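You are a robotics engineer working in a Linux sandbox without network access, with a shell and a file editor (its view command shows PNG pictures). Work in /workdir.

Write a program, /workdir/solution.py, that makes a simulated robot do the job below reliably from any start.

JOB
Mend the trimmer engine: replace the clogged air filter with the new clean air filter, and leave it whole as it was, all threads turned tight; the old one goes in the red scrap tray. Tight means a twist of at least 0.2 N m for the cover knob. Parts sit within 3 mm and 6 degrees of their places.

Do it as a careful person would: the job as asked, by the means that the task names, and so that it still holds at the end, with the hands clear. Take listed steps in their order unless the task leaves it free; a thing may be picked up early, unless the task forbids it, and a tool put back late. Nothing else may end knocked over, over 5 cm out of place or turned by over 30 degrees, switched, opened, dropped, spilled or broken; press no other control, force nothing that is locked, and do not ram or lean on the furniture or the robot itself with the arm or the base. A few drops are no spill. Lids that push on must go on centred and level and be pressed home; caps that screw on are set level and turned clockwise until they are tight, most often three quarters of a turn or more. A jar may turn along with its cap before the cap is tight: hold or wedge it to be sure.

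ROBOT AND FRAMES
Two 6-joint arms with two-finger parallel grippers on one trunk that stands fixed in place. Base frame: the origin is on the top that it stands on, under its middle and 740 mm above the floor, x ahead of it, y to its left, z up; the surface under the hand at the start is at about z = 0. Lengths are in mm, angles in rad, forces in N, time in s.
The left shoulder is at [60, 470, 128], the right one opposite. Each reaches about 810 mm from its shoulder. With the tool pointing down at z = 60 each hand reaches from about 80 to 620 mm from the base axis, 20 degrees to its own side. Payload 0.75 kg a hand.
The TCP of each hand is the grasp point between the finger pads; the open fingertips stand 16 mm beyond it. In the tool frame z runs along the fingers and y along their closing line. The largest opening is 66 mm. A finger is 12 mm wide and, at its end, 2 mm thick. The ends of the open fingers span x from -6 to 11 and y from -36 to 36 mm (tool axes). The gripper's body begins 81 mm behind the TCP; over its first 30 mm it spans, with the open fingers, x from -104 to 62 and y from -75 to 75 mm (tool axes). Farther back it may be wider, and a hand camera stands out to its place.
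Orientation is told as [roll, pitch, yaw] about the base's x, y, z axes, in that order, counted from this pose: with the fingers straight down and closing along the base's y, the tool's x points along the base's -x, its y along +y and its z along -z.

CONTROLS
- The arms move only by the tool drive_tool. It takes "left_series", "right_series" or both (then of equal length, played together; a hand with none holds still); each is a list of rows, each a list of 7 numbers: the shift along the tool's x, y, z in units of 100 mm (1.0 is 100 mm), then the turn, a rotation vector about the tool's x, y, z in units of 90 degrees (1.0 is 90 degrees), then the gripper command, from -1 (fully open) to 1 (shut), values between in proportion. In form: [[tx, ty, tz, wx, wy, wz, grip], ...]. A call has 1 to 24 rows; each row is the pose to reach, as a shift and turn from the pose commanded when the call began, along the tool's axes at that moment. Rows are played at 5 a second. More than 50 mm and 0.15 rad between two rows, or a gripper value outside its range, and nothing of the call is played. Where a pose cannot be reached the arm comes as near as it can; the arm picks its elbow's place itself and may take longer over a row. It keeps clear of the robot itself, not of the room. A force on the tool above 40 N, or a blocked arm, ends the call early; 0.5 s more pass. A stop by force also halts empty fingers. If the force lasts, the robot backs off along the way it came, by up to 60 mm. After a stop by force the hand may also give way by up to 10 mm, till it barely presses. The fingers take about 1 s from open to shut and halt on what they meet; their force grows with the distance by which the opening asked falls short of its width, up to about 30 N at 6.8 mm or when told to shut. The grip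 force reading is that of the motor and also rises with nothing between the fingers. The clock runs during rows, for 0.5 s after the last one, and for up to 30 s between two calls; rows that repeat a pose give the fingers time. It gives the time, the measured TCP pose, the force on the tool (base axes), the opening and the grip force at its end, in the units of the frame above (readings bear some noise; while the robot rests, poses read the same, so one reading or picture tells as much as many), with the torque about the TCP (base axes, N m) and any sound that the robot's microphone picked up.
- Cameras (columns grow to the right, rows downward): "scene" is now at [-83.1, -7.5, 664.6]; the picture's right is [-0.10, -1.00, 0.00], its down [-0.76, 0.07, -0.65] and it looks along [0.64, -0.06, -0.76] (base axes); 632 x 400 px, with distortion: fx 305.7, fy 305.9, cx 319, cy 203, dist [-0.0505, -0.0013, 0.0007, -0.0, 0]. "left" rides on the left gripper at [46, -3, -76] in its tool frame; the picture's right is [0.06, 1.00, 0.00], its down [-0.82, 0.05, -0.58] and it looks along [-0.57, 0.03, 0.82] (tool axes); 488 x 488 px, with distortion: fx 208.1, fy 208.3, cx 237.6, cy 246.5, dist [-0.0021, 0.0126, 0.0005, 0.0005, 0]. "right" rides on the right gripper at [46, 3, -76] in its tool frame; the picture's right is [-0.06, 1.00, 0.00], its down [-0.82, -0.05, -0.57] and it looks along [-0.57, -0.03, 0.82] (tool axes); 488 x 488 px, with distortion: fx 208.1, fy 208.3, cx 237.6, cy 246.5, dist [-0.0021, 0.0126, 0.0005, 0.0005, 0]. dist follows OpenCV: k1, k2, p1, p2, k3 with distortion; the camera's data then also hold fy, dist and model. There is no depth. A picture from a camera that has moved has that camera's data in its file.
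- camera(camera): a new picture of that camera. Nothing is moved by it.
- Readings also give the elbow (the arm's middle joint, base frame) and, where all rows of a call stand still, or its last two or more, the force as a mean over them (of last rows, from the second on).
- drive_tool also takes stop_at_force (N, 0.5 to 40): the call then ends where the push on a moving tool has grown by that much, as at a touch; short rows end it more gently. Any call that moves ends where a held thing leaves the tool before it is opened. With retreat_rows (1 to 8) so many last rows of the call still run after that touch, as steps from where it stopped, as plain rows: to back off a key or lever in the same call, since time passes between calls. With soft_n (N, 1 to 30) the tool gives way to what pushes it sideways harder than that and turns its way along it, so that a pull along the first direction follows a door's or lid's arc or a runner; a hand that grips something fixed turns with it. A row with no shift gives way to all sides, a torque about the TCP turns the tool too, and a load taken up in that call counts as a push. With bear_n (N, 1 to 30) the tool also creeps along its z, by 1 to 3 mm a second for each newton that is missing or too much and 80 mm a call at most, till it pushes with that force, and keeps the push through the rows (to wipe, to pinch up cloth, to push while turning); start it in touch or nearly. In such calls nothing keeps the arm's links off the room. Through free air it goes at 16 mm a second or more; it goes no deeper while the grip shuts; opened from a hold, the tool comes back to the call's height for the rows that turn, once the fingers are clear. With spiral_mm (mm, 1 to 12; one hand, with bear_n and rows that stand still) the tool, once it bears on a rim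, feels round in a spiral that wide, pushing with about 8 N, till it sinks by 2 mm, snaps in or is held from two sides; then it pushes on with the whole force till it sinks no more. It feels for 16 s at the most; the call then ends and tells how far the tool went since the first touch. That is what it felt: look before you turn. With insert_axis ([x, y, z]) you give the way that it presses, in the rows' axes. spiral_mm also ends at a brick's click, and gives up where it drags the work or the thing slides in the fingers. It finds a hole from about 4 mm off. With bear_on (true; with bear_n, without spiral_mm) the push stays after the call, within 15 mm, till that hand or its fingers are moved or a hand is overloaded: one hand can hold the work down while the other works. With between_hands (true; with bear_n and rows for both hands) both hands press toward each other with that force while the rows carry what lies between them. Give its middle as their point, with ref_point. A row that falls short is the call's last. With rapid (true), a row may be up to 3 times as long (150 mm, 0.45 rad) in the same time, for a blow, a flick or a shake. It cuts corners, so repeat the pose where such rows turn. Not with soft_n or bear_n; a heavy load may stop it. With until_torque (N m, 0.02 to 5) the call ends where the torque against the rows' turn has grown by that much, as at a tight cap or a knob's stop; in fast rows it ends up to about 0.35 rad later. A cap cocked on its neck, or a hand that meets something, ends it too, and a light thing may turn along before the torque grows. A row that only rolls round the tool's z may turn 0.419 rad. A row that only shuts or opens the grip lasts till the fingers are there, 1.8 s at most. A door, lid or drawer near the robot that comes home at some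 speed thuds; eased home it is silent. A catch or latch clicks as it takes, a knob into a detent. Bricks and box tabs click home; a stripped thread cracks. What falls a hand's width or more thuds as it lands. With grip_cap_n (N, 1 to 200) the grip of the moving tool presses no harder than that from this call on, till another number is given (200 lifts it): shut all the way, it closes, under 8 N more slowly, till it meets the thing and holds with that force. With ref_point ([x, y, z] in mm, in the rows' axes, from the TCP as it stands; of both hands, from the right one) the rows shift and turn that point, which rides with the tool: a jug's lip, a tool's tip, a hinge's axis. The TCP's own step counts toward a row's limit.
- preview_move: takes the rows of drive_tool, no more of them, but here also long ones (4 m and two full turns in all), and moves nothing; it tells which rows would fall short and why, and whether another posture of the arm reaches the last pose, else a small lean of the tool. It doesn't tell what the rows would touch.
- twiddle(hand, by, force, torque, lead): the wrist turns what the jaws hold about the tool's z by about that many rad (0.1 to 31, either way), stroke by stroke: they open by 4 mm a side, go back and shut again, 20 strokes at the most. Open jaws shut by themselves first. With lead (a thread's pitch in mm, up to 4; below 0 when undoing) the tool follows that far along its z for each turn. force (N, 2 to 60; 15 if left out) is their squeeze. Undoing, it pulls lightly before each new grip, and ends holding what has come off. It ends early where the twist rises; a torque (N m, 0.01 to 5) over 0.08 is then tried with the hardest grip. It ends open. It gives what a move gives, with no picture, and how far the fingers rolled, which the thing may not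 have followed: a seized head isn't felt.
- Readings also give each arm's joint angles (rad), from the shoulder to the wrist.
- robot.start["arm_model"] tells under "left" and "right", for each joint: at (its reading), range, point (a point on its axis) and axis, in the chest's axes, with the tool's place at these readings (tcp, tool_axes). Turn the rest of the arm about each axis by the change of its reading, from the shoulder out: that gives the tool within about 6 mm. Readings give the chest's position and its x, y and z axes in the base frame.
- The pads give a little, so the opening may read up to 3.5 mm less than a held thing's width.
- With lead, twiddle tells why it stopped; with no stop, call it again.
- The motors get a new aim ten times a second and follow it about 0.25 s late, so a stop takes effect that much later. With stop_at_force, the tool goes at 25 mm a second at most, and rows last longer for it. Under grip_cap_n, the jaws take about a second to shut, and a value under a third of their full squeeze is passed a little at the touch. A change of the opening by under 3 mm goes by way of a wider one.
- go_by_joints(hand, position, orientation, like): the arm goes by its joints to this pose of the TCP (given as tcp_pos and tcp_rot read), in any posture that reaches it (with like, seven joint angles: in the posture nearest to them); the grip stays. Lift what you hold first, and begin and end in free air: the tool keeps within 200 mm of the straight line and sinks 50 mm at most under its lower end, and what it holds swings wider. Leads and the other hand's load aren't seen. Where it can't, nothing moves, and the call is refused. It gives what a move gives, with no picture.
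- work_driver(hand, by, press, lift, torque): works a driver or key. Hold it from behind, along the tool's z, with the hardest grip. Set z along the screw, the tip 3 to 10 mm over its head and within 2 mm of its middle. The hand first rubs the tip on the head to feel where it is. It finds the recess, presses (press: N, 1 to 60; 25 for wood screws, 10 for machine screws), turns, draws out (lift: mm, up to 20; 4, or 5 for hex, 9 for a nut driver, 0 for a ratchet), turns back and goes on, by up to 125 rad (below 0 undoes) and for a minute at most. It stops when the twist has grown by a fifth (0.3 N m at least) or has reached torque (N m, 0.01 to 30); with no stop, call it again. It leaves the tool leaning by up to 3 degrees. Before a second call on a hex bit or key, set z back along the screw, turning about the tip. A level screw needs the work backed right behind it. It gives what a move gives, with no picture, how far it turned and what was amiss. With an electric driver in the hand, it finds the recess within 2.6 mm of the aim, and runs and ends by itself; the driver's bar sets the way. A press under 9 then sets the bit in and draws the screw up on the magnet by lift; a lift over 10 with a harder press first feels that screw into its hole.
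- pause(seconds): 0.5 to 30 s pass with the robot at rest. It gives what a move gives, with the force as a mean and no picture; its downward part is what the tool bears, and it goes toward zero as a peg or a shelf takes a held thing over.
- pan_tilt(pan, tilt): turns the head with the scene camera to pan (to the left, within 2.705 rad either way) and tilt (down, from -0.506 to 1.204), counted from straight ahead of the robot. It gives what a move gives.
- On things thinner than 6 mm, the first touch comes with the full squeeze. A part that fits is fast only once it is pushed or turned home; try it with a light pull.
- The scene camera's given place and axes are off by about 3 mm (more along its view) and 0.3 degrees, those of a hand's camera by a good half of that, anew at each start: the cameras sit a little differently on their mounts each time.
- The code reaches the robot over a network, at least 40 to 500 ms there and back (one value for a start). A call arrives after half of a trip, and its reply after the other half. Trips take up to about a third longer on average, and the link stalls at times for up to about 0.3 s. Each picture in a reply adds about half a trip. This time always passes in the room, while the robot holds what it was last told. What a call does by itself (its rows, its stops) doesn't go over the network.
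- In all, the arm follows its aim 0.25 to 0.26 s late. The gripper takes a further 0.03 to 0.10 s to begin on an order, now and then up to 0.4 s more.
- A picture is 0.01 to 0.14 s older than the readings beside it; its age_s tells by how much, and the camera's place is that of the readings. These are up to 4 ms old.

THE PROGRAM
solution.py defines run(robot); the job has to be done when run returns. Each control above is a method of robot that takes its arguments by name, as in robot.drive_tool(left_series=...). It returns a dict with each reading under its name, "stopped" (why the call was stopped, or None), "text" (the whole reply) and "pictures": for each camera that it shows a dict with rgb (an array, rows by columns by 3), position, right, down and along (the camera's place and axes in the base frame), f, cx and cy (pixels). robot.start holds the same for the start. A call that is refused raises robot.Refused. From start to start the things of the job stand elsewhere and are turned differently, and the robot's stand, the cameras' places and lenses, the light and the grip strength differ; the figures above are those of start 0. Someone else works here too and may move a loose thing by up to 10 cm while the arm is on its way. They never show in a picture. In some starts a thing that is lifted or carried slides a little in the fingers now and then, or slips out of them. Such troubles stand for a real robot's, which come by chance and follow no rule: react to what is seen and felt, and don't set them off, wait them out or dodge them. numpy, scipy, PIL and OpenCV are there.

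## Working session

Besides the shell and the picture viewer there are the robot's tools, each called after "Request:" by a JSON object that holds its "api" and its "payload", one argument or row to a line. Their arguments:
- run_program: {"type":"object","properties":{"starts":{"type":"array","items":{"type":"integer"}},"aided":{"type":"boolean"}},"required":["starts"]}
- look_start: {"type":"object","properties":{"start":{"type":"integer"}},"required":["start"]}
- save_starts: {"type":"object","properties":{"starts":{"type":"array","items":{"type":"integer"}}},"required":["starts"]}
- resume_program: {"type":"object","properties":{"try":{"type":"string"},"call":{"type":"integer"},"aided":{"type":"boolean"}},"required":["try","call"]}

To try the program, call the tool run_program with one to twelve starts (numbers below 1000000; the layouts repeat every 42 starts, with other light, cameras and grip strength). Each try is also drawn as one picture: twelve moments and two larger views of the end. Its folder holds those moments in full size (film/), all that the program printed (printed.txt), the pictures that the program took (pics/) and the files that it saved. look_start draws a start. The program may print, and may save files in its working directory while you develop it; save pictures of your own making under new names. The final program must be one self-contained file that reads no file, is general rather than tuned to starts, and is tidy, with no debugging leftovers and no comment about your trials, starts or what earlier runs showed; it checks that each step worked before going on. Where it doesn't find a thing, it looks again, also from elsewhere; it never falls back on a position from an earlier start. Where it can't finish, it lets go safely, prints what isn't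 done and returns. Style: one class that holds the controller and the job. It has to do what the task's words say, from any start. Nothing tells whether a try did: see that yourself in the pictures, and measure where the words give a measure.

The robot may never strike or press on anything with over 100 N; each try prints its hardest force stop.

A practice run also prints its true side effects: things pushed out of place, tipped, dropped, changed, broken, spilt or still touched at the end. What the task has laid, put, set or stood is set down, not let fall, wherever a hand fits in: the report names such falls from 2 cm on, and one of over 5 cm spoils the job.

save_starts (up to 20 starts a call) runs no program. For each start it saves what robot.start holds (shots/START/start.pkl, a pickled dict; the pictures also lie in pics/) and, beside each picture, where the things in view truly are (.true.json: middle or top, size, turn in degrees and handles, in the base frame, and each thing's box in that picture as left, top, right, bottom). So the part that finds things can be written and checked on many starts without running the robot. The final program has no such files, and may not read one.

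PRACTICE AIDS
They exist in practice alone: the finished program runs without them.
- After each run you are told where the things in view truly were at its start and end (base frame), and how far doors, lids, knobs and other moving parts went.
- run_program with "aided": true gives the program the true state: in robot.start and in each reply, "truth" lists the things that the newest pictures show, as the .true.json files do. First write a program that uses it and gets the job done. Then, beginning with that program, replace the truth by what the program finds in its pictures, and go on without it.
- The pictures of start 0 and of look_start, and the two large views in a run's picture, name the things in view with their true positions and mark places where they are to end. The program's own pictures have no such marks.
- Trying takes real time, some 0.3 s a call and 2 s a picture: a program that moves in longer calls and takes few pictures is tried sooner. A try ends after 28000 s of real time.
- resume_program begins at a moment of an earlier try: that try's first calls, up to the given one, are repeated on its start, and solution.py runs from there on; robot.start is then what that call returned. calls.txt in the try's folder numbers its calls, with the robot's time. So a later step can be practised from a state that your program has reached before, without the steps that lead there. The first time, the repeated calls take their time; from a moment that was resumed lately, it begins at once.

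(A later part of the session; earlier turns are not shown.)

```bash
cd /workdir; cat src/a_head.py
```

```text
"""Replaces the air filter of the trimmer engine and puts the clogged one in the scrap tray.

Things are found by laying wire models of them onto the pictures. Since the hands are not
quite where the joints say, every look through a hand's camera also corrects a running
estimate of that arm's joint offsets. Lengths are in mm and angles in rad.
"""
from collections import Counter, namedtuple
from itertools import product
from typing import NamedTuple

import cv2
import numpy as np
from scipy.spatial.transform import Rotation

EX, EY, EZ = np.eye(3)


# Frames

def turn(vector):
    return Rotation.from_rotvec(vector).as_matrix()


def pose(rotation=np.eye(3), position=(0, 0, 0)):
    frame = np.eye(4)
    frame[:3, :3], frame[:3, 3] = rotation, position
    return frame


def upright(x=0.0, y=0.0, z=0.0, yaw=0.0):
    return pose(turn(yaw * EZ), (x, y, z))


def heading(frame):
    return np.arctan2(frame[..., 1, 0] - frame[..., 0, 1], frame[..., 0, 0] + frame[..., 1, 1])


def inverse(frame):
    return pose(frame[:3, :3].T, -frame[:3, :3].T @ frame[:3, 3])


def carry(frame, points):
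    return np.asarray(points, float) @ frame[:3, :3].T + frame[:3, 3]


def nudge(twist):
    return pose(turn(twist[3:]), twist[:3])


def twist_of(frame):
    return np.r_[frame[:3, 3], Rotation.from_matrix(frame[:3, :3]).as_rotvec()]


def twist_map(frame):
    """The matrix that takes a small twist from a frame's own axes to those it is given in."""
    rotation = frame[:3, :3]
    return np.block([[rotation, np.cross(np.eye(3), frame[:3, 3]) @ rotation], [np.zeros((3, 3)), rotation]])


def variances(*deviations):
    return np.diag(np.square(deviations))


def wrapped(angle, period=2 * np.pi):
    return (angle + period / 2) % period - period / 2


# Wire models. An edge sample holds its point, the normals of the two faces that meet there,
# the radius that rounds them off, and its kind.

OUTLINE, CREASE, MARK, CREST = range(4)
Shape = namedtuple("Shape", "edges solids")


def edge_rows(points, face_a, face_b, radius=0.0, kind=OUTLINE):
    rows = np.zeros((len(points), 11))
    rows[:, :3], rows[:, 3:6], rows[:, 6:9], rows[:, 9], rows[:, 10] = points, face_a, face_b, radius, kind
    return rows


def placed(edges, frame):
    rows = edges.copy()
    rows[:, :9] = (edges[:, :9].reshape(-1, 3) @ frame[:3, :3].T).reshape(-1, 9)
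    rows[:, :3] += frame[:3, 3]
    return rows


def between(start, end, step):
    start, end = np.array(start, float), np.array(end, float)
    count = max(2, int(np.linalg.norm(end - start) / step + 0.37))
    return start + (np.arange(count)[:, None] + 0.5) / count * (end - start)


def block(low, high, radius=0.0, kind=OUTLINE, step=4.5, posts=False, bottom=True):
    """The level edges of a box, and with posts the upright ones too."""
    rows = []
    for along, sign_a, sign_b in product(range(2 + posts), (-1, 1), (-1, 1)):
        a, b = sign_a * np.eye(3)[(along + 1) % 3], sign_b * np.eye(3)[(along + 2) % 3]
        if bottom or (a + b)[2] >= 0:
            start = np.where(a + b > 0, np.subtract(high, radius), np.add(low, radius))
            end = start.copy()
            end[along] = high[along] - radius
            rows.append(edge_rows(between(start, end, step), a, b, radius, kind))
    return np.vstack(rows)


def rim(centre, radius, face, count=24, kind=OUTLINE):
    """The round edge of a flat face with this normal."""
    first = np.roll(np.abs(face), 1)
    angles = 2 * np.pi * (np.arange(count)[:, None] + 0.5) / count
    out = np.cos(angles) * first + np.sin(angles) * np.cross(face, first)
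    return edge_rows(np.array(centre) + radius * out, face, out, kind=kind)


def rod(start, end, radius, step=4.5):
    """The outline of a cylinder that lies along one of the axes."""
    along = int(np.argmax(np.abs(np.subtract(end, start))))
    a, b = np.eye(3)[(along + 1) % 3], np.eye(3)[(along + 2) % 3]
    points = between(start, end, step)
    return np.vstack([edge_rows(points, i * a, j * b, radius) for i, j in product((-1, 1), (-1, 1))])


def line(start, end, face=EZ, step=4.0, kind=MARK):
    """A line on a flat face with this normal."""
    side = np.cross(np.subtract(end, start), face)
    return edge_rows(between(start, end, step), face, side / np.linalg.norm(side), kind=kind)


def oblong(x, y, z, face, step=4.0):
    """The lines round a level rectangle with these half sizes."""
    corners = [(x, y, z), (-x, y, z), (-x, -y, z), (x, -y, z)]
    return np.vstack([line(corners[i - 1], corners[i], face, step) for i in range(4)])


def shape(edges, solids=(), origin=0.0):
    """A shape from its edges and the boxes that hide what lies behind them."""
    return Shape(placed(np.vstack(edges), upright(z=-origin)),
                 np.array(solids, float).reshape(-1, 2, 3) - origin * EZ)


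def lattice(low, high, step=20):
    """Points that fill a box."""
    axes = [np.linspace(a, b, int(np.ceil((b - a) / step)) + 1) for a, b in zip(low, high)]
    return np.stack(np.meshgrid(*axes), -1).reshape(-1, 3)


SEAT = 138.0
STUD = 49.0
PLEAT = 4.825


def engine_shape():
    """The bare engine. Its origin is the foot of the stud, and x points to the cylinder."""
    label = [(70.4, -16.1, 184.5), (118.3, -16.1, 184.5), (118.3, 3.7, 184.5), (70.4, 3.7, 184.5)]
    fuel_cap = np.vstack([rim((0, 0, 0), 17.4, EZ), rim((0, 0, -12.7), 17.4, -EZ),
                          rod((0, 0, -12.7), (0, 0, 0), 17.4)])
    edges = [line(label[i - 1], label[i]) for i in range(4)] + [
        placed(fuel_cap, pose(turn(0.81 * EX), (102.3, -69.9, 59.8))),
        block((60.4, -28.2, 163.8), (128.5, 68.1, 184.1), 7.7),
        block((-36.8, -60.6, 0), (144.8, 71.9, 9.8), step=8),
        block((-34.1, -66.4, 9.6), (142, 78.2, 57.3), 14.9, step=6),
        block((-31, -48.1, 112), (31, 47.9, SEAT), 3),
        oblong(23.9, 39.3, SEAT + 4.4, EZ, 5),
        rod((126, -42.2, 136.3), (164, -42.2, 136.3), 6.9),
        rod((20, 5.9, 92), (115, 5.9, 92), 39.9, 5),
        rod((-64.2, 5.9, 92), (-47.5, 5.9, 92), 14.8),
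        rim((-64.2, 5.9, 92), 14.8, -EX, 20),
        rod((0, 0, SEAT + 2), (0, 0, SEAT + STUD), 2.9, 2.5),
        rim((0, 0, SEAT + STUD + 0.9), 3.1, EZ, 10, CREASE)]
    solids = [((62.9, -25.7, 166.3), (126, 65.6, 181.6)), ((62, -28.3, 110), (128.9, 74.6, 163)),
              ((92.4, -75.1, 40), (112.4, -58.1, 54.7)), ((-33.1, -65.4, 24.5), (141, 77.2, 42.4)),
              ((-28.5, -60, 10.8), (136.4, 71.4, 51.7)), ((-25, -22.2, 63.5), (160, 33.8, 119.5)),
              ((-25, -32.2, 81.5), (160, 43.8, 101.5)), ((125, -46.2, 66.5), (160, 57.8, 116.5)),
              ((-64, -4.6, 81.1), (-20, 16.2, 101.9)), ((-40, -16.2, 71.5), (-20, 27.8, 111.5)),
              ((-29.8, -47, 113.4), (29.8, 47, 137.1)), ((-2, -2, SEAT), (2, 2, SEAT + STUD))]
    return shape(edges, solids, SEAT)


def knob_shape():
    """Like the other parts, the knob has its origin in the middle of its top."""
    radii = np.array([17.0 if lobe == "1" else 14.2 for lobe in "00100110011001110111011100110011"])
    angles = np.arange(32) * np.pi / 16
    corners = radii[:, None] * np.c_[np.cos(angles), np.sin(angles), np.zeros(32)]
    sides = np.roll(corners, -1, 0) - corners
    out = np.cross(sides, EZ) / np.linalg.norm(sides, axis=1, keepdims=True)
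    edges = [edge_rows(corners + share * sides + z * EZ, face, out)
             for share in (0.3, 0.7) for z, face in ((-1.3, EZ), (-13.8, -EZ))]
    return shape(edges, [((-10, -10, -20), (10, 10, -2.5)), ((-13.5, -4.5, -13.8), (13.5, 4.5, -2.5)),
                         ((-4.5, -13.5, -13.8), (4.5, 13.5, -2.5))])


def cover_shape():
    body, ridge = ((-30, -47, -38), (30, 47, -11.3)), ((-20, -36, -11.3), (20, 36, 0))
    edges = [block(*body, kind=CREASE, step=4, posts=True), block(*ridge, kind=CREASE, step=4, bottom=False),
             rim((0, 0, 0), 4, EZ, 16, MARK), rim((0, 0, -13.8), 4, -EZ, 16, MARK),
             oblong(27.5, 44.5, -13.8, -EZ), oblong(27.5, 44.5, -38, -EZ)]
    walls = [((x - 1, -47, -38), (x + 1, 47, -13)) for x in (-29, 29)]
    walls += [((-30, y - 1, -38), (30, y + 1, -13)) for y in (-46, 46)]
    return shape(edges, [((-30, -47, -13.8), (30, 47, -11.3)), ridge, *walls])


def filter_shape():
    edges = [rim((0, 0, 0), radius, EZ, kind=MARK) for radius in (4.35, 6.8)]
    edges += [oblong(22.1, 37.1, -22, -EZ, 3), rim((0, 0, -22), 4.2, -EZ, 16, MARK)]
    for pleat in range(-7, 8):
        y, depths = PLEAT * pleat, (1.3, 2.6) if abs(pleat) < 7 else (1.5, 4, 7, 10)
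        for start, end in [(-20.5, 20.5)] if abs(pleat) > 1 else [(-20.5, -9), (9, 20.5)]:
            edges.append(line((start, y, -0.4), (end, y, -0.4), step=7, kind=CREST))
        for i, j in product((-1, 1), (-1, 1)):
            points = [(21.05 * i, y + j * (0.5 + 0.17 * depth), -depth) for depth in depths]
            edges.append(edge_rows(points, i * EX, (0, 0.986 * j, 0.168)))
    return shape(edges, [((-20.5, -33.3, -21.5), (20.5, 33.3, -0.8))])


def far_filter_shape():
    """The filter from so far off that its pleats run together."""
    return shape([block((-22, -35, -20), (22, 35, 0), step=5, posts=True), rim((0, 0, 0), 7, EZ, 12, MARK),
                  block((-22, -37.4, -22), (22, 37.4, -20), step=10), rim((0, 0, -22), 4.2, -EZ, 8, MARK)],
                 [((-22, -35, -22), (22, 35, 0))])


def tray_shape():
    side = np.vstack([edge_rows(between((73.5, -66, 11.5), (73.5, 66, 11.5), 7), EZ, EX),
                      edge_rows(between((69.5, -66, 0), (69.5, 66, 0), 7), -EZ, EX)])
    return shape([placed(side, upright(yaw=quarter * np.pi / 2)) for quarter in range(4)])


def leaflet_shape():
    """The leaflet, which leans back along y from the middle of its foot."""
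    edges = [line((-210, y, 0), (210, y, 0), step=12) for y in (0, 138, 268, 300)]
    edges += [line((x, 0, 0), (x, 300 if abs(x) > 100 else 268, 0), step=12) for x in (-210, -68, 68, 210)]
    return shape([placed(np.vstack(edges), pose(turn(1.054 * EX)))])


def fingers_shape(opening):
    """The edges of the fingers' inner faces, in the tool's frame."""
    strokes = [((8.7, 15.7), (-1.6, 15.9), 2), ((-1.6, 15.9), (-13.6, -55), 3.3), ((4.4, -6.1), (-5.7, -58), 3.3),
               ((4.4, -6.1), (15.3, -47), 3.3), ((8.7, 15.7), (22.2, -42), 4)]
    return shape([line((a[0], side * opening / 2, a[1]), (b[0], side * opening / 2, b[1]), -side * EY, step)
                  for side in (-1, 1) for a, b, step in strokes])


def assembly(shapes, frames):
    """One shape made of several; the boxes of each are moved along with its origin."""
    return Shape(np.vstack([placed(part.edges, frame) for part, frame in zip(shapes, frames)]),
                 np.vstack([part.solids + frame[:3, 3] for part, frame in zip(shapes, frames)]))


class Part(NamedTuple):
    label: str
    shape: Shape
    landmarks: np.ndarray  # The edges that it lends to the engine when it is on it.
    guises: list  # The shapes, and the shifts along y, to try once it is roughly found.
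    colours: tuple  # Its shares of red, green and blue, from above and from below.
    glare: float  # The brightest that it may look.
    proof: float  # The support that a fit needs to be believed.
    leeway: float  # How much better another stance has to fit than the upright one.
    half: tuple
    height: float
    period: float  # The turn that maps it on itself.
    seat: float  # The height of its top over the stud's foot.
    entry: float  # How far over its seat its hole meets the stud.
    width: float  # Its width where it is gripped.
    hold: float  # The height of the TCP over its top.
    squeeze: float


KNOB, COVER, FILTER = knob_shape(), cover_shape(), filter_shape()
GREY, YELLOW, BROWN, CREAM = (0.35, 0.33, 0.32), (0.46, 0.37, 0.17), (0.44, 0.32, 0.24), (0.37, 0.34, 0.29)
LOBES = [(assembly([KNOB], [upright(yaw=step * np.pi / 16)]), 0) for step in range(32)]
PLEATS = [(FILTER, PLEAT * step) for step in range(-2, 3)]
PARTS = {"knob": Part("knob", KNOB, KNOB.edges[:0], LOBES, colours=(GREY, GREY), glare=200, proof=0.5, leeway=0.1,
                      half=(17, 17), height=20, period=np.pi / 4, seat=58, entry=11, width=32, hold=3, squeeze=25),
         "cover": Part("cover", COVER, COVER.edges, [(COVER, 0)], colours=(YELLOW, YELLOW), glare=300, proof=0.55, leeway=0.0,
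                       half=(30, 47), height=38, period=2 * np.pi, seat=38, entry=24, width=59, hold=-11, squeeze=25),
         "old": Part("clogged filter", FILTER, rim((0, 0, 0), 6.8, EZ, kind=MARK), PLEATS, colours=(BROWN, GREY), glare=160, proof=0.64, leeway=0.17,
                     half=(23.5, 38.5), height=22, period=np.pi, seat=22, entry=STUD, width=44.5, hold=3, squeeze=20)}
PARTS["new"] = PARTS["old"]._replace(label="clean filter", colours=(CREAM, GREY), glare=300)
ENGINE, FAR_FILTER, TRAY, LEAFLET = engine_shape(), far_filter_shape(), tray_shape(), leaflet_shape()

# Boxes for the hands to keep clear of, each in its owner's frame, and points that fill a hand.
ENGINE_BULK = np.array([((-38, -68, 0), (144, 80, 57)), ((84, -84, 30), (120, -50, 73)),
                        ((-65, -36, 50), (115, 48, 133)), ((110, -52, 38), (171, 62, 146)),
                        ((-32, -49, 110), (32, 49, SEAT + 4)), ((50, -30, 110), (134, 80, 185)),
                        ((84, 18, 185), (106, 44, 198)), ((-4, -4, SEAT), (4, 4, SEAT + STUD))]) - SEAT * EZ
LEAFLET_BULK = np.array([((-212, 25 * k - 3, 0), (212, 195, 44 * k + 44)) for k in range(6)], float)
TRAY_BULK = np.array([((-76, -76, 0), (76, 76, 12))], float)
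WALL_BULK = np.array([((5, -900, 0), (200, 900, 700)), ((-28, -900, 255), (200, 900, 292))], float)
ROBOT_BULK = np.array([((-45, -45, 0), (45, 45, 60)), ((-35, -28, 0), (25, 28, 105)),
                       ((-50, -18, 0), (14, 18, 200)), ((-100, -18, 0), (0, 18, 520)),
                       ((-200, 365, 0), (165, 575, 25)), ((-200, 395, 0), (135, 545, 160)),
                       ((-200, -575, 0), (165, -365, 25)), ((-200, -545, 0), (135, -395, 160))], float)
PALM = np.vstack([lattice((-104, -75, -135), (62, 75, -81), 28), lattice((-45, -45, -230), (45, 45, -135), 45),
                  lattice((40, -20, -66), (64, 20, -66), 40)])
HAND = np.vstack([PALM, lattice((-16, -62, -81), (30, 62, -45), 25), lattice((-10, -48, -45), (20, 48, -15), 25),
                  lattice((-6, -36, -15), (11, 36, 16), 18)])
```

```bash
cd /workdir; cat src/b_vision.py
```

```text
# Pictures

Fit = namedtuple("Fit", "frame support count information")


def camera_pose(picture):
    axes = np.array([picture["right"], picture["down"], picture["along"]], float).T
    return pose(Rotation.from_matrix(axes).as_matrix(), picture["position"])


def project(picture, points):
    """The pixels of points that are given in the camera's frame."""
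    depth = np.maximum(points[..., 2], 1.0)
    x, y = points[..., 0] / depth, points[..., 1] / depth
    k1, k2, p1, p2, k3 = picture["dist"]
    r2 = np.minimum(x * x + y * y, 3.0)
    gain = 1 + r2 * (k1 + r2 * (k2 + r2 * k3))
    u = x * gain + 2 * p1 * x * y + p2 * (r2 + 2 * x * x)
    v = y * gain + p1 * (r2 + 2 * y * y) + 2 * p2 * x * y
    return np.stack([picture["cx"] + picture["f"] * u, picture["cy"] + picture["fy"] * v], -1)


def shadow(picture, frame, boxes, margin=0.0):
    """A mask of the pixels that boxes cover; frame is their pose in the camera's."""
    mask = np.zeros(picture["rgb"].shape[:2], np.uint8)
    for low, high in boxes:
        corners = carry(frame, lattice(low - margin, high + margin, 60))
        corners = corners[corners[:, 2] > 10]
        if len(corners) > 2:
            cv2.fillConvexPoly(mask, cv2.convexHull(project(picture, corners).astype(np.int32)), 1)
    return mask


def finger_mask(picture, mount, opening):
    """A mask of what a hand's camera sees of the hand itself."""
    mask = np.zeros(picture["rgb"].shape[:2], np.uint8)
    mask[-26:] = 1
    for side in (-1, 1):
        y = side * (opening / 2 + np.array([-1.5, -2, 20]))
        front, back, beside = project(picture, carry(inverse(mount), np.c_[(10, -3, 10), y, (17, 17, 17)]))
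        out = (beside - front) / np.linalg.norm(beside - front)
        down = side * np.array([-out[1], out[0]])
        corners = [front, back, back + 300 * down + 75 * out, back + 300 * down + 400 * out,
                   front + 55 * down + 400 * out]
        cv2.fillPoly(mask, [np.int32(corners)], 1)
    return mask


def burnt(picture):
    """A mask of the patches that are plain white, in which no edge can show."""
    return cv2.erode(np.uint8(picture["rgb"].min(2) > 240), np.ones((7, 7), np.uint8))


def outline(edges, eye):
    """Where edges lie as seen from this eye: their points, their tangents, and which of them show."""
    points, a, b, radius, kind = edges[:, :3], edges[:, 3:6], edges[:, 6:9], edges[:, 9:10], edges[:, 10]
    tangent = np.cross(a, b)
    view = eye - points
    view -= tangent * np.sum(view * tangent, 1, keepdims=True)
    distance = np.linalg.norm(view, axis=1, keepdims=True)
    view /= distance
    normal = np.cross(tangent, view)
    normal *= np.where(np.sum(normal * (a + b), 1, keepdims=True) < 0, -1, 1)
    sine = np.minimum(radius / distance, 0.9)
    normal = normal * np.sqrt(1 - sine ** 2) + view * sine
    facing_a, facing_b = np.sum(view * a, 1), np.sum(view * b, 1)
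    shows = (np.sum(normal * a, 1) >= 0) & (np.sum(normal * b, 1) >= 0)
    shows |= (kind == CREASE) & (np.minimum(facing_a, facing_b) > 0.12)
    return points + radius * normal, tangent, np.where(kind >= MARK, facing_a > 0.1, shows)


def hidden(points, eye, solids):
    """Which points lie behind one of these boxes."""
    way = eye - points
    way = np.where(np.abs(way) < 1e-9, 1e-9, way)
    a, b = (solids[:, None, 0] + 0.05 - points) / way, (solids[:, None, 1] - 0.05 - points) / way
    enter, leave = np.minimum(a, b).max(2), np.maximum(a, b).min(2)
    return ((enter < leave) & (leave > 1e-3) & (enter < 1)).any(0)


def sight(picture, model, frame, mask=None):
    """The visible edge samples of a shape: their kinds, points, pixels and normals in the picture."""
    eye = inverse(frame)[:3, 3]
    points, tangent, shows = outline(model.edges, eye)
    seen = carry(frame, points)
    pixels = project(picture, seen)
    height, width = picture["rgb"].shape[:2]
    index = np.flatnonzero(shows & (seen[:, 2] > 20) & (pixels > 3).all(1) & (pixels < (width - 4, height - 4)).all(1))
    if mask is not None:
        index = index[mask[pixels[index, 1].astype(int), pixels[index, 0].astype(int)] == 0]
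    index = index[~hidden(points[index], eye, model.solids)]
    along = project(picture, carry(frame, points[index] + 0.5 * tangent[index])) - pixels[index]
    length = np.linalg.norm(along, axis=1, keepdims=True) + 1e-9
    keep = length[:, 0] * seen[index, 2] > 0.12 * picture["f"]
    index = index[keep]
    return model.edges[index, 10], points[index], pixels[index], (along[:, ::-1] * (-1, 1) / length)[keep]


def pixel_slopes(picture, frame, points):
    """How the pixels of these points move with each element of a twist of the frame."""
    moves = np.concatenate([np.eye(3)[:, None] + 0 * points, np.cross(np.eye(3)[:, None], points) / 100])
    slopes = project(picture, carry(frame, points + 0.1 * moves)) - project(picture, carry(frame, points))
    return slopes * np.repeat([10, 1000], 3)[:, None, None]


def steps_across(image, kinds, pixels, normals, reach):
    """Offsets and strengths of the four clearest colour steps, or bright crests, along each normal."""
    span = np.arange(-reach - 1, reach + 1.01, 0.5)
    profile = 0
    for shift in (-1.5, 0, 1.5):
        at = ((pixels + shift * normals[:, ::-1] * (-1, 1))[:, None] + span[:, None] * normals[:, None])
        profile = profile + cv2.remap(image, at.astype(np.float32), None, cv2.INTER_CUBIC,
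                                      borderMode=cv2.BORDER_REPLICATE) / 3
    light = np.pad(profile.mean(2), ((0, 0), (2, 2)), "edge")
    crest = 1.5 * np.maximum(light[:, 3:-3] - (light[:, :-6] + light[:, 6:]) / 2, 0)
    signal = np.where(kinds[:, None] == CREST, crest, np.linalg.norm(profile[:, 2:] - profile[:, :-2], axis=2))
    before, here, after = signal[:, :-2], signal[:, 1:-1], signal[:, 2:]
    strongest = cv2.dilate(signal, np.ones((1, 11), np.uint8))[:, 1:-1]
    peaks = np.where((here >= before) & (here > after) & (here > 0.5 * strongest), here, 0)
    offsets = span[2:-2] + 0.25 * (before - after) / np.minimum(before - 2 * here + after, -1e-6)
    best = np.argsort(-peaks, 1)[:, :4]
    return np.take_along_axis(offsets, best, 1), np.take_along_axis(peaks, best, 1)


def fit_edges(picture, model, prior, spread, mask=None, start=np.zeros(6), widths=(3, 2, 1.3, 0.9, 0.7)):
    """Lays a shape's edges onto the picture.

    prior is its expected pose in the camera's frame and spread the covariance of a twist from
    there. The fit's support is the share of the edge samples that found their edge.
    """
    image, stiffness, twist = picture["rgb"].astype(np.float32), np.linalg.inv(spread), start
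    faint = np.minimum(2 + 0.07 * cv2.blur(image, (7, 7)).mean(2), 10)
    for width in widths:
        kinds, points, pixels, normals = sight(picture, model, prior @ nudge(twist), mask)
        if len(points) < 10:
            return Fit(prior, 0.0, 0, np.zeros((6, 6)))
        offsets, strengths = steps_across(image, kinds, pixels, normals, int(2 * width + 2))
        slopes = np.sum(pixel_slopes(picture, prior @ nudge(twist), points) * normals, 2).T
        clear = strengths ** 2 / (strengths ** 2 + faint[tuple(pixels.T[::-1].astype(int))][:, None] ** 2)
        change = np.zeros(6)
        for _ in range(4):
            weights = clear * np.exp(-(offsets - (slopes @ change)[:, None]) ** 2 / (2 * width ** 2))
            weights /= (weights.sum(1, keepdims=True) + 0.15) * (2 * width) ** 2
            information = slopes.T @ (slopes * weights.sum(1)[:, None])
            change = np.linalg.solve(information + stiffness, slopes.T @ (weights * offsets).sum(1) - stiffness @ twist)
        twist = twist + change
    support = (clear * np.exp(-(offsets - (slopes @ change)[:, None]) ** 2 / 2)).max(1).mean()
    return Fit(prior @ nudge(twist), support, len(points), information)


def grain(picture, blur, mask=None):
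    """The run of the edges near each pixel, as a complex number at twice their normal's angle."""
    image = cv2.GaussianBlur(picture["rgb"].astype(np.float32), (0, 0), 0.7)
    gx, gy = cv2.Sobel(image, -1, 1, 0, scale=0.25), cv2.Sobel(image, -1, 0, 1, scale=0.25)
    xx, yy, xy = (gx * gx).sum(2), (gy * gy).sum(2), (gx * gy).sum(2)
    field = np.dstack([xx - yy, 2 * xy]) / (xx + yy + 14.0 ** 2)[..., None]
    if mask is not None:
        field[mask > 0] = 0
    field = cv2.GaussianBlur(field, (0, 0), blur)
    field = field[..., 0] + 1j * field[..., 1]
    field /= np.abs(field) + 1.0 / blur
    field[[0, -1]] = field[:, [0, -1]] = 0
    return field


def agreement(picture, field, model, frame, twists):
    """How well a shape's edges run with the picture's, for small twists from a pose."""
    _, points, pixels, normals = sight(picture, model, frame)
    if len(points) < 10:
        return np.zeros(len(twists))
    pick = np.linspace(0, len(points) - 1, min(200, len(points))).astype(int)
    slopes = pixel_slopes(picture, frame, points[pick]).reshape(6, -1)
    at = (twists @ slopes + pixels[pick].ravel() + 0.5).astype(np.int32)
    columns, rows = at[:, 0::2].clip(0, field.shape[1] - 1), at[:, 1::2].clip(0, field.shape[0] - 1)
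    return (field[rows, columns] @ (normals[pick, 0] - 1j * normals[pick, 1]) ** 2).real / (len(pick) + 10)


def track(picture, model, prior, spread, mask=None):
    """Like fit_edges, for a pose that may be many pixels off."""
    chance, root = np.random.default_rng(0), np.linalg.cholesky(spread)
    draws = 1.3 * chance.normal(size=(3000, 6))
    for blur, scatter in ((5, 0.5), (3, 0.3), (2, 0.15), (1.5, 0)):
        scores = agreement(picture, grain(picture, blur, mask), model, prior, draws @ root.T)
        draws = np.repeat(draws[np.argsort(0.002 * (draws ** 2).sum(1) - scores)[:50]], 40, 0)
        draws += scatter * chance.normal(size=draws.shape)
    starts = [np.zeros(6), *draws[:1200:400] @ root.T]
    fits = [fit_edges(picture, model, prior, spread, mask, start) for start in starts]
    return max(fits, key=lambda fit: fit.support - 0.002 * strain(prior, fit.frame, spread))


def match(picture, part, prior, spread, mask):
    """Like track, for a part whose lobes or pleats may lie in several ways."""
    rough = twist_of(inverse(prior) @ track(picture, part.shape, prior, spread, mask).frame)
    fits = [fit_edges(picture, guise, prior, spread, mask, rough + np.r_[shift * EY, 0, 0, 0], (1.5, 1, 0.7))
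            for guise, shift in part.guises]
    return max(fits, key=lambda fit: fit.support - 0.002 * strain(prior, fit.frame, spread))


def merit_of(fit, few=40):
    """A fit's support, less something where few edges bear it out."""
    return fit.support * fit.count / (fit.count + few)


def strain(prior, frame, spread):
    """The squared distance of a pose from the expected one, in standard deviations."""
    twist = twist_of(inverse(prior) @ frame)
    return twist @ np.linalg.solve(spread, twist)


def scan(picture, camera, model, centre, extent, yaws, mask, keep, stance):
    """The likeliest poses of a shape that stands in a stance, at one of the yaws, within a level rectangle."""
    field, to_camera, found = grain(picture, 2.0, mask), inverse(camera), []
    counts = np.ceil(np.divide(extent, carry(to_camera, centre)[2].clip(200) / 10)).astype(int)
    tile = np.divide(extent, counts)
    for i, j in product(*[np.arange(1 - count, count, 2) for count in counts]):
        middle = centre + np.r_[tile * (i, j), 0]
        step = 3.5 * carry(to_camera, middle)[2] / picture["f"]
        if step > 0.8:
            shifts = lattice((*-tile, 0), (*tile, 0), step)
            for yaw in yaws:
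                frame = upright(*middle, yaw) @ stance
                scores = agreement(picture, field, model, to_camera @ frame, np.c_[shifts @ frame[:3, :3], 0 * shifts])
                found.append((scores.max(), upright(*shifts[np.argmax(scores)]) @ frame))
    chosen = []
    for _, frame in sorted(found, key=lambda item: -item[0]):
        if len(chosen) < keep and all(np.linalg.norm(frame[:3, 3] - other[:3, 3]) > 10 for other in chosen):
            chosen.append(frame)
    return chosen


def spot_fits(picture, camera, model, centre, extent, yaws, mask=None, keep=4, stance=np.eye(4)):
    """The fits of a shape at the likeliest of its standing poses, best first."""
    axes = twist_map(pose(stance[:3, :3].T))
    spread = axes @ variances(12, 12, 3, 0.006, 0.006, 0.15) @ axes.T
    fits = [fit_edges(picture, model, inverse(camera) @ frame, spread, mask)
            for frame in scan(picture, camera, model, np.array(centre, float), extent, yaws, mask, keep, stance)]
    return sorted(fits, key=lambda fit: -fit.support)


def colours(picture, frame, points, mask=None):
    """The colours at points of a frame that is given in the camera's, and which of them are in sight."""
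    seen = carry(frame, points)
    at = project(picture, seen).astype(np.float32).reshape(len(points), -1, 2)
    clear = np.ones(picture["rgb"].shape[:2], np.uint8) if mask is None else 1 - mask
    known = (cv2.remap(clear, at, None, cv2.INTER_NEAREST) > 0).reshape(seen.shape[:-1]) & (seen[..., 2] > 30)
    return cv2.remap(picture["rgb"], at, None, cv2.INTER_LINEAR).reshape(seen.shape).astype(np.float32), known


def tint(picture, frame, half, mask=None):
    """The middling shares of red, green and blue on a level square round a frame's origin, and its brightness."""
    values, known = colours(picture, frame, lattice((-half, -half, 0), (half, half, 0), half / 8), mask)
    if not known.any():
        return np.ones(3) / 3, 255
    values = values[known] + 3
    return np.median(values / values.sum(1, keepdims=True), 0), np.median(values)


def looks_like(picture, part, frame, mask):
    """Whether the picture has a part's colour where the part would be."""
    shares, brightness = tint(picture, frame @ upright(z=-part.height / 2), part.half[0] / 2, mask)
    from_below = int(frame[:3, 2] @ frame[:3, 3] > 0)
    return np.abs(shares - part.colours[from_below]).max() < 0.115 and brightness < part.glare


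def table_end(picture, camera):
    """How far ahead the table meets the wall: the first clear step in brightness that runs all along it."""
    points = np.stack(np.meshgrid(np.arange(520, 900, 3.0), np.arange(-150, 450, 15), [0], indexing="ij"), -1)[:, :, 0]
    light = np.log(colours(picture, inverse(camera), points)[0].mean(2) + 10)
    steps = np.median(np.abs(light[4:] - light[:-4]), 1)
    return points[3 + np.argmax(steps > 0.6 * steps.max()), 0, 0]


def filter_places(picture, camera, mask):
    """Places that look like the clean filter from afar, a dark dot on a pale block: (score, pose), best first."""
    xs, ys = np.arange(60, 620, 1.5), np.arange(-520, 520, 1.5)
    points = np.stack(np.meshgrid(xs, ys, [24.0], indexing="ij"), -1)[:, :, 0]
    view, known = colours(picture, inverse(camera), points, mask)
    light, colour = cv2.GaussianBlur(np.log(view.mean(2) + 10), (0, 0), 2.3), cv2.GaussianBlur(view, (0, 0), 6)
    around = [np.roll(light, (round(10 * np.cos(a)), round(10 * np.sin(a))), (0, 1)) for a in np.arange(8) * np.pi / 4]
    dot = np.where(known & (np.ptp(colour, axis=2) < 0.33 * (colour.max(2) + 10)), np.sort(around, 0)[1] - light, 0)
    peaks = np.argwhere((dot == cv2.dilate(dot, np.ones((13, 13)))) & (dot > 0.08))
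    field, shifts, places = grain(picture, 1.3, mask), lattice((-3, -3, 0), (3, 3, 0), 3), []
    for i, j in peaks[np.argsort(-dot[tuple(peaks.T)])][:80]:
        frames = [inverse(camera) @ upright(xs[i], ys[j], 24, yaw) for yaw in np.arange(16) * np.pi / 16]
        scores = [agreement(picture, field, FAR_FILTER, frame, np.c_[shifts, 0 * shifts]).max() for frame in frames]
        fit = fit_edges(picture, FAR_FILTER, frames[np.argmax(scores)], variances(3, 3, 2, 0.01, 0.01, 0.1), mask,
                        widths=(1.5, 1, 0.7))
        places.append((max(scores) + fit.support / 2, camera @ fit.frame))
    return sorted(places, key=lambda place: -place[0])
```

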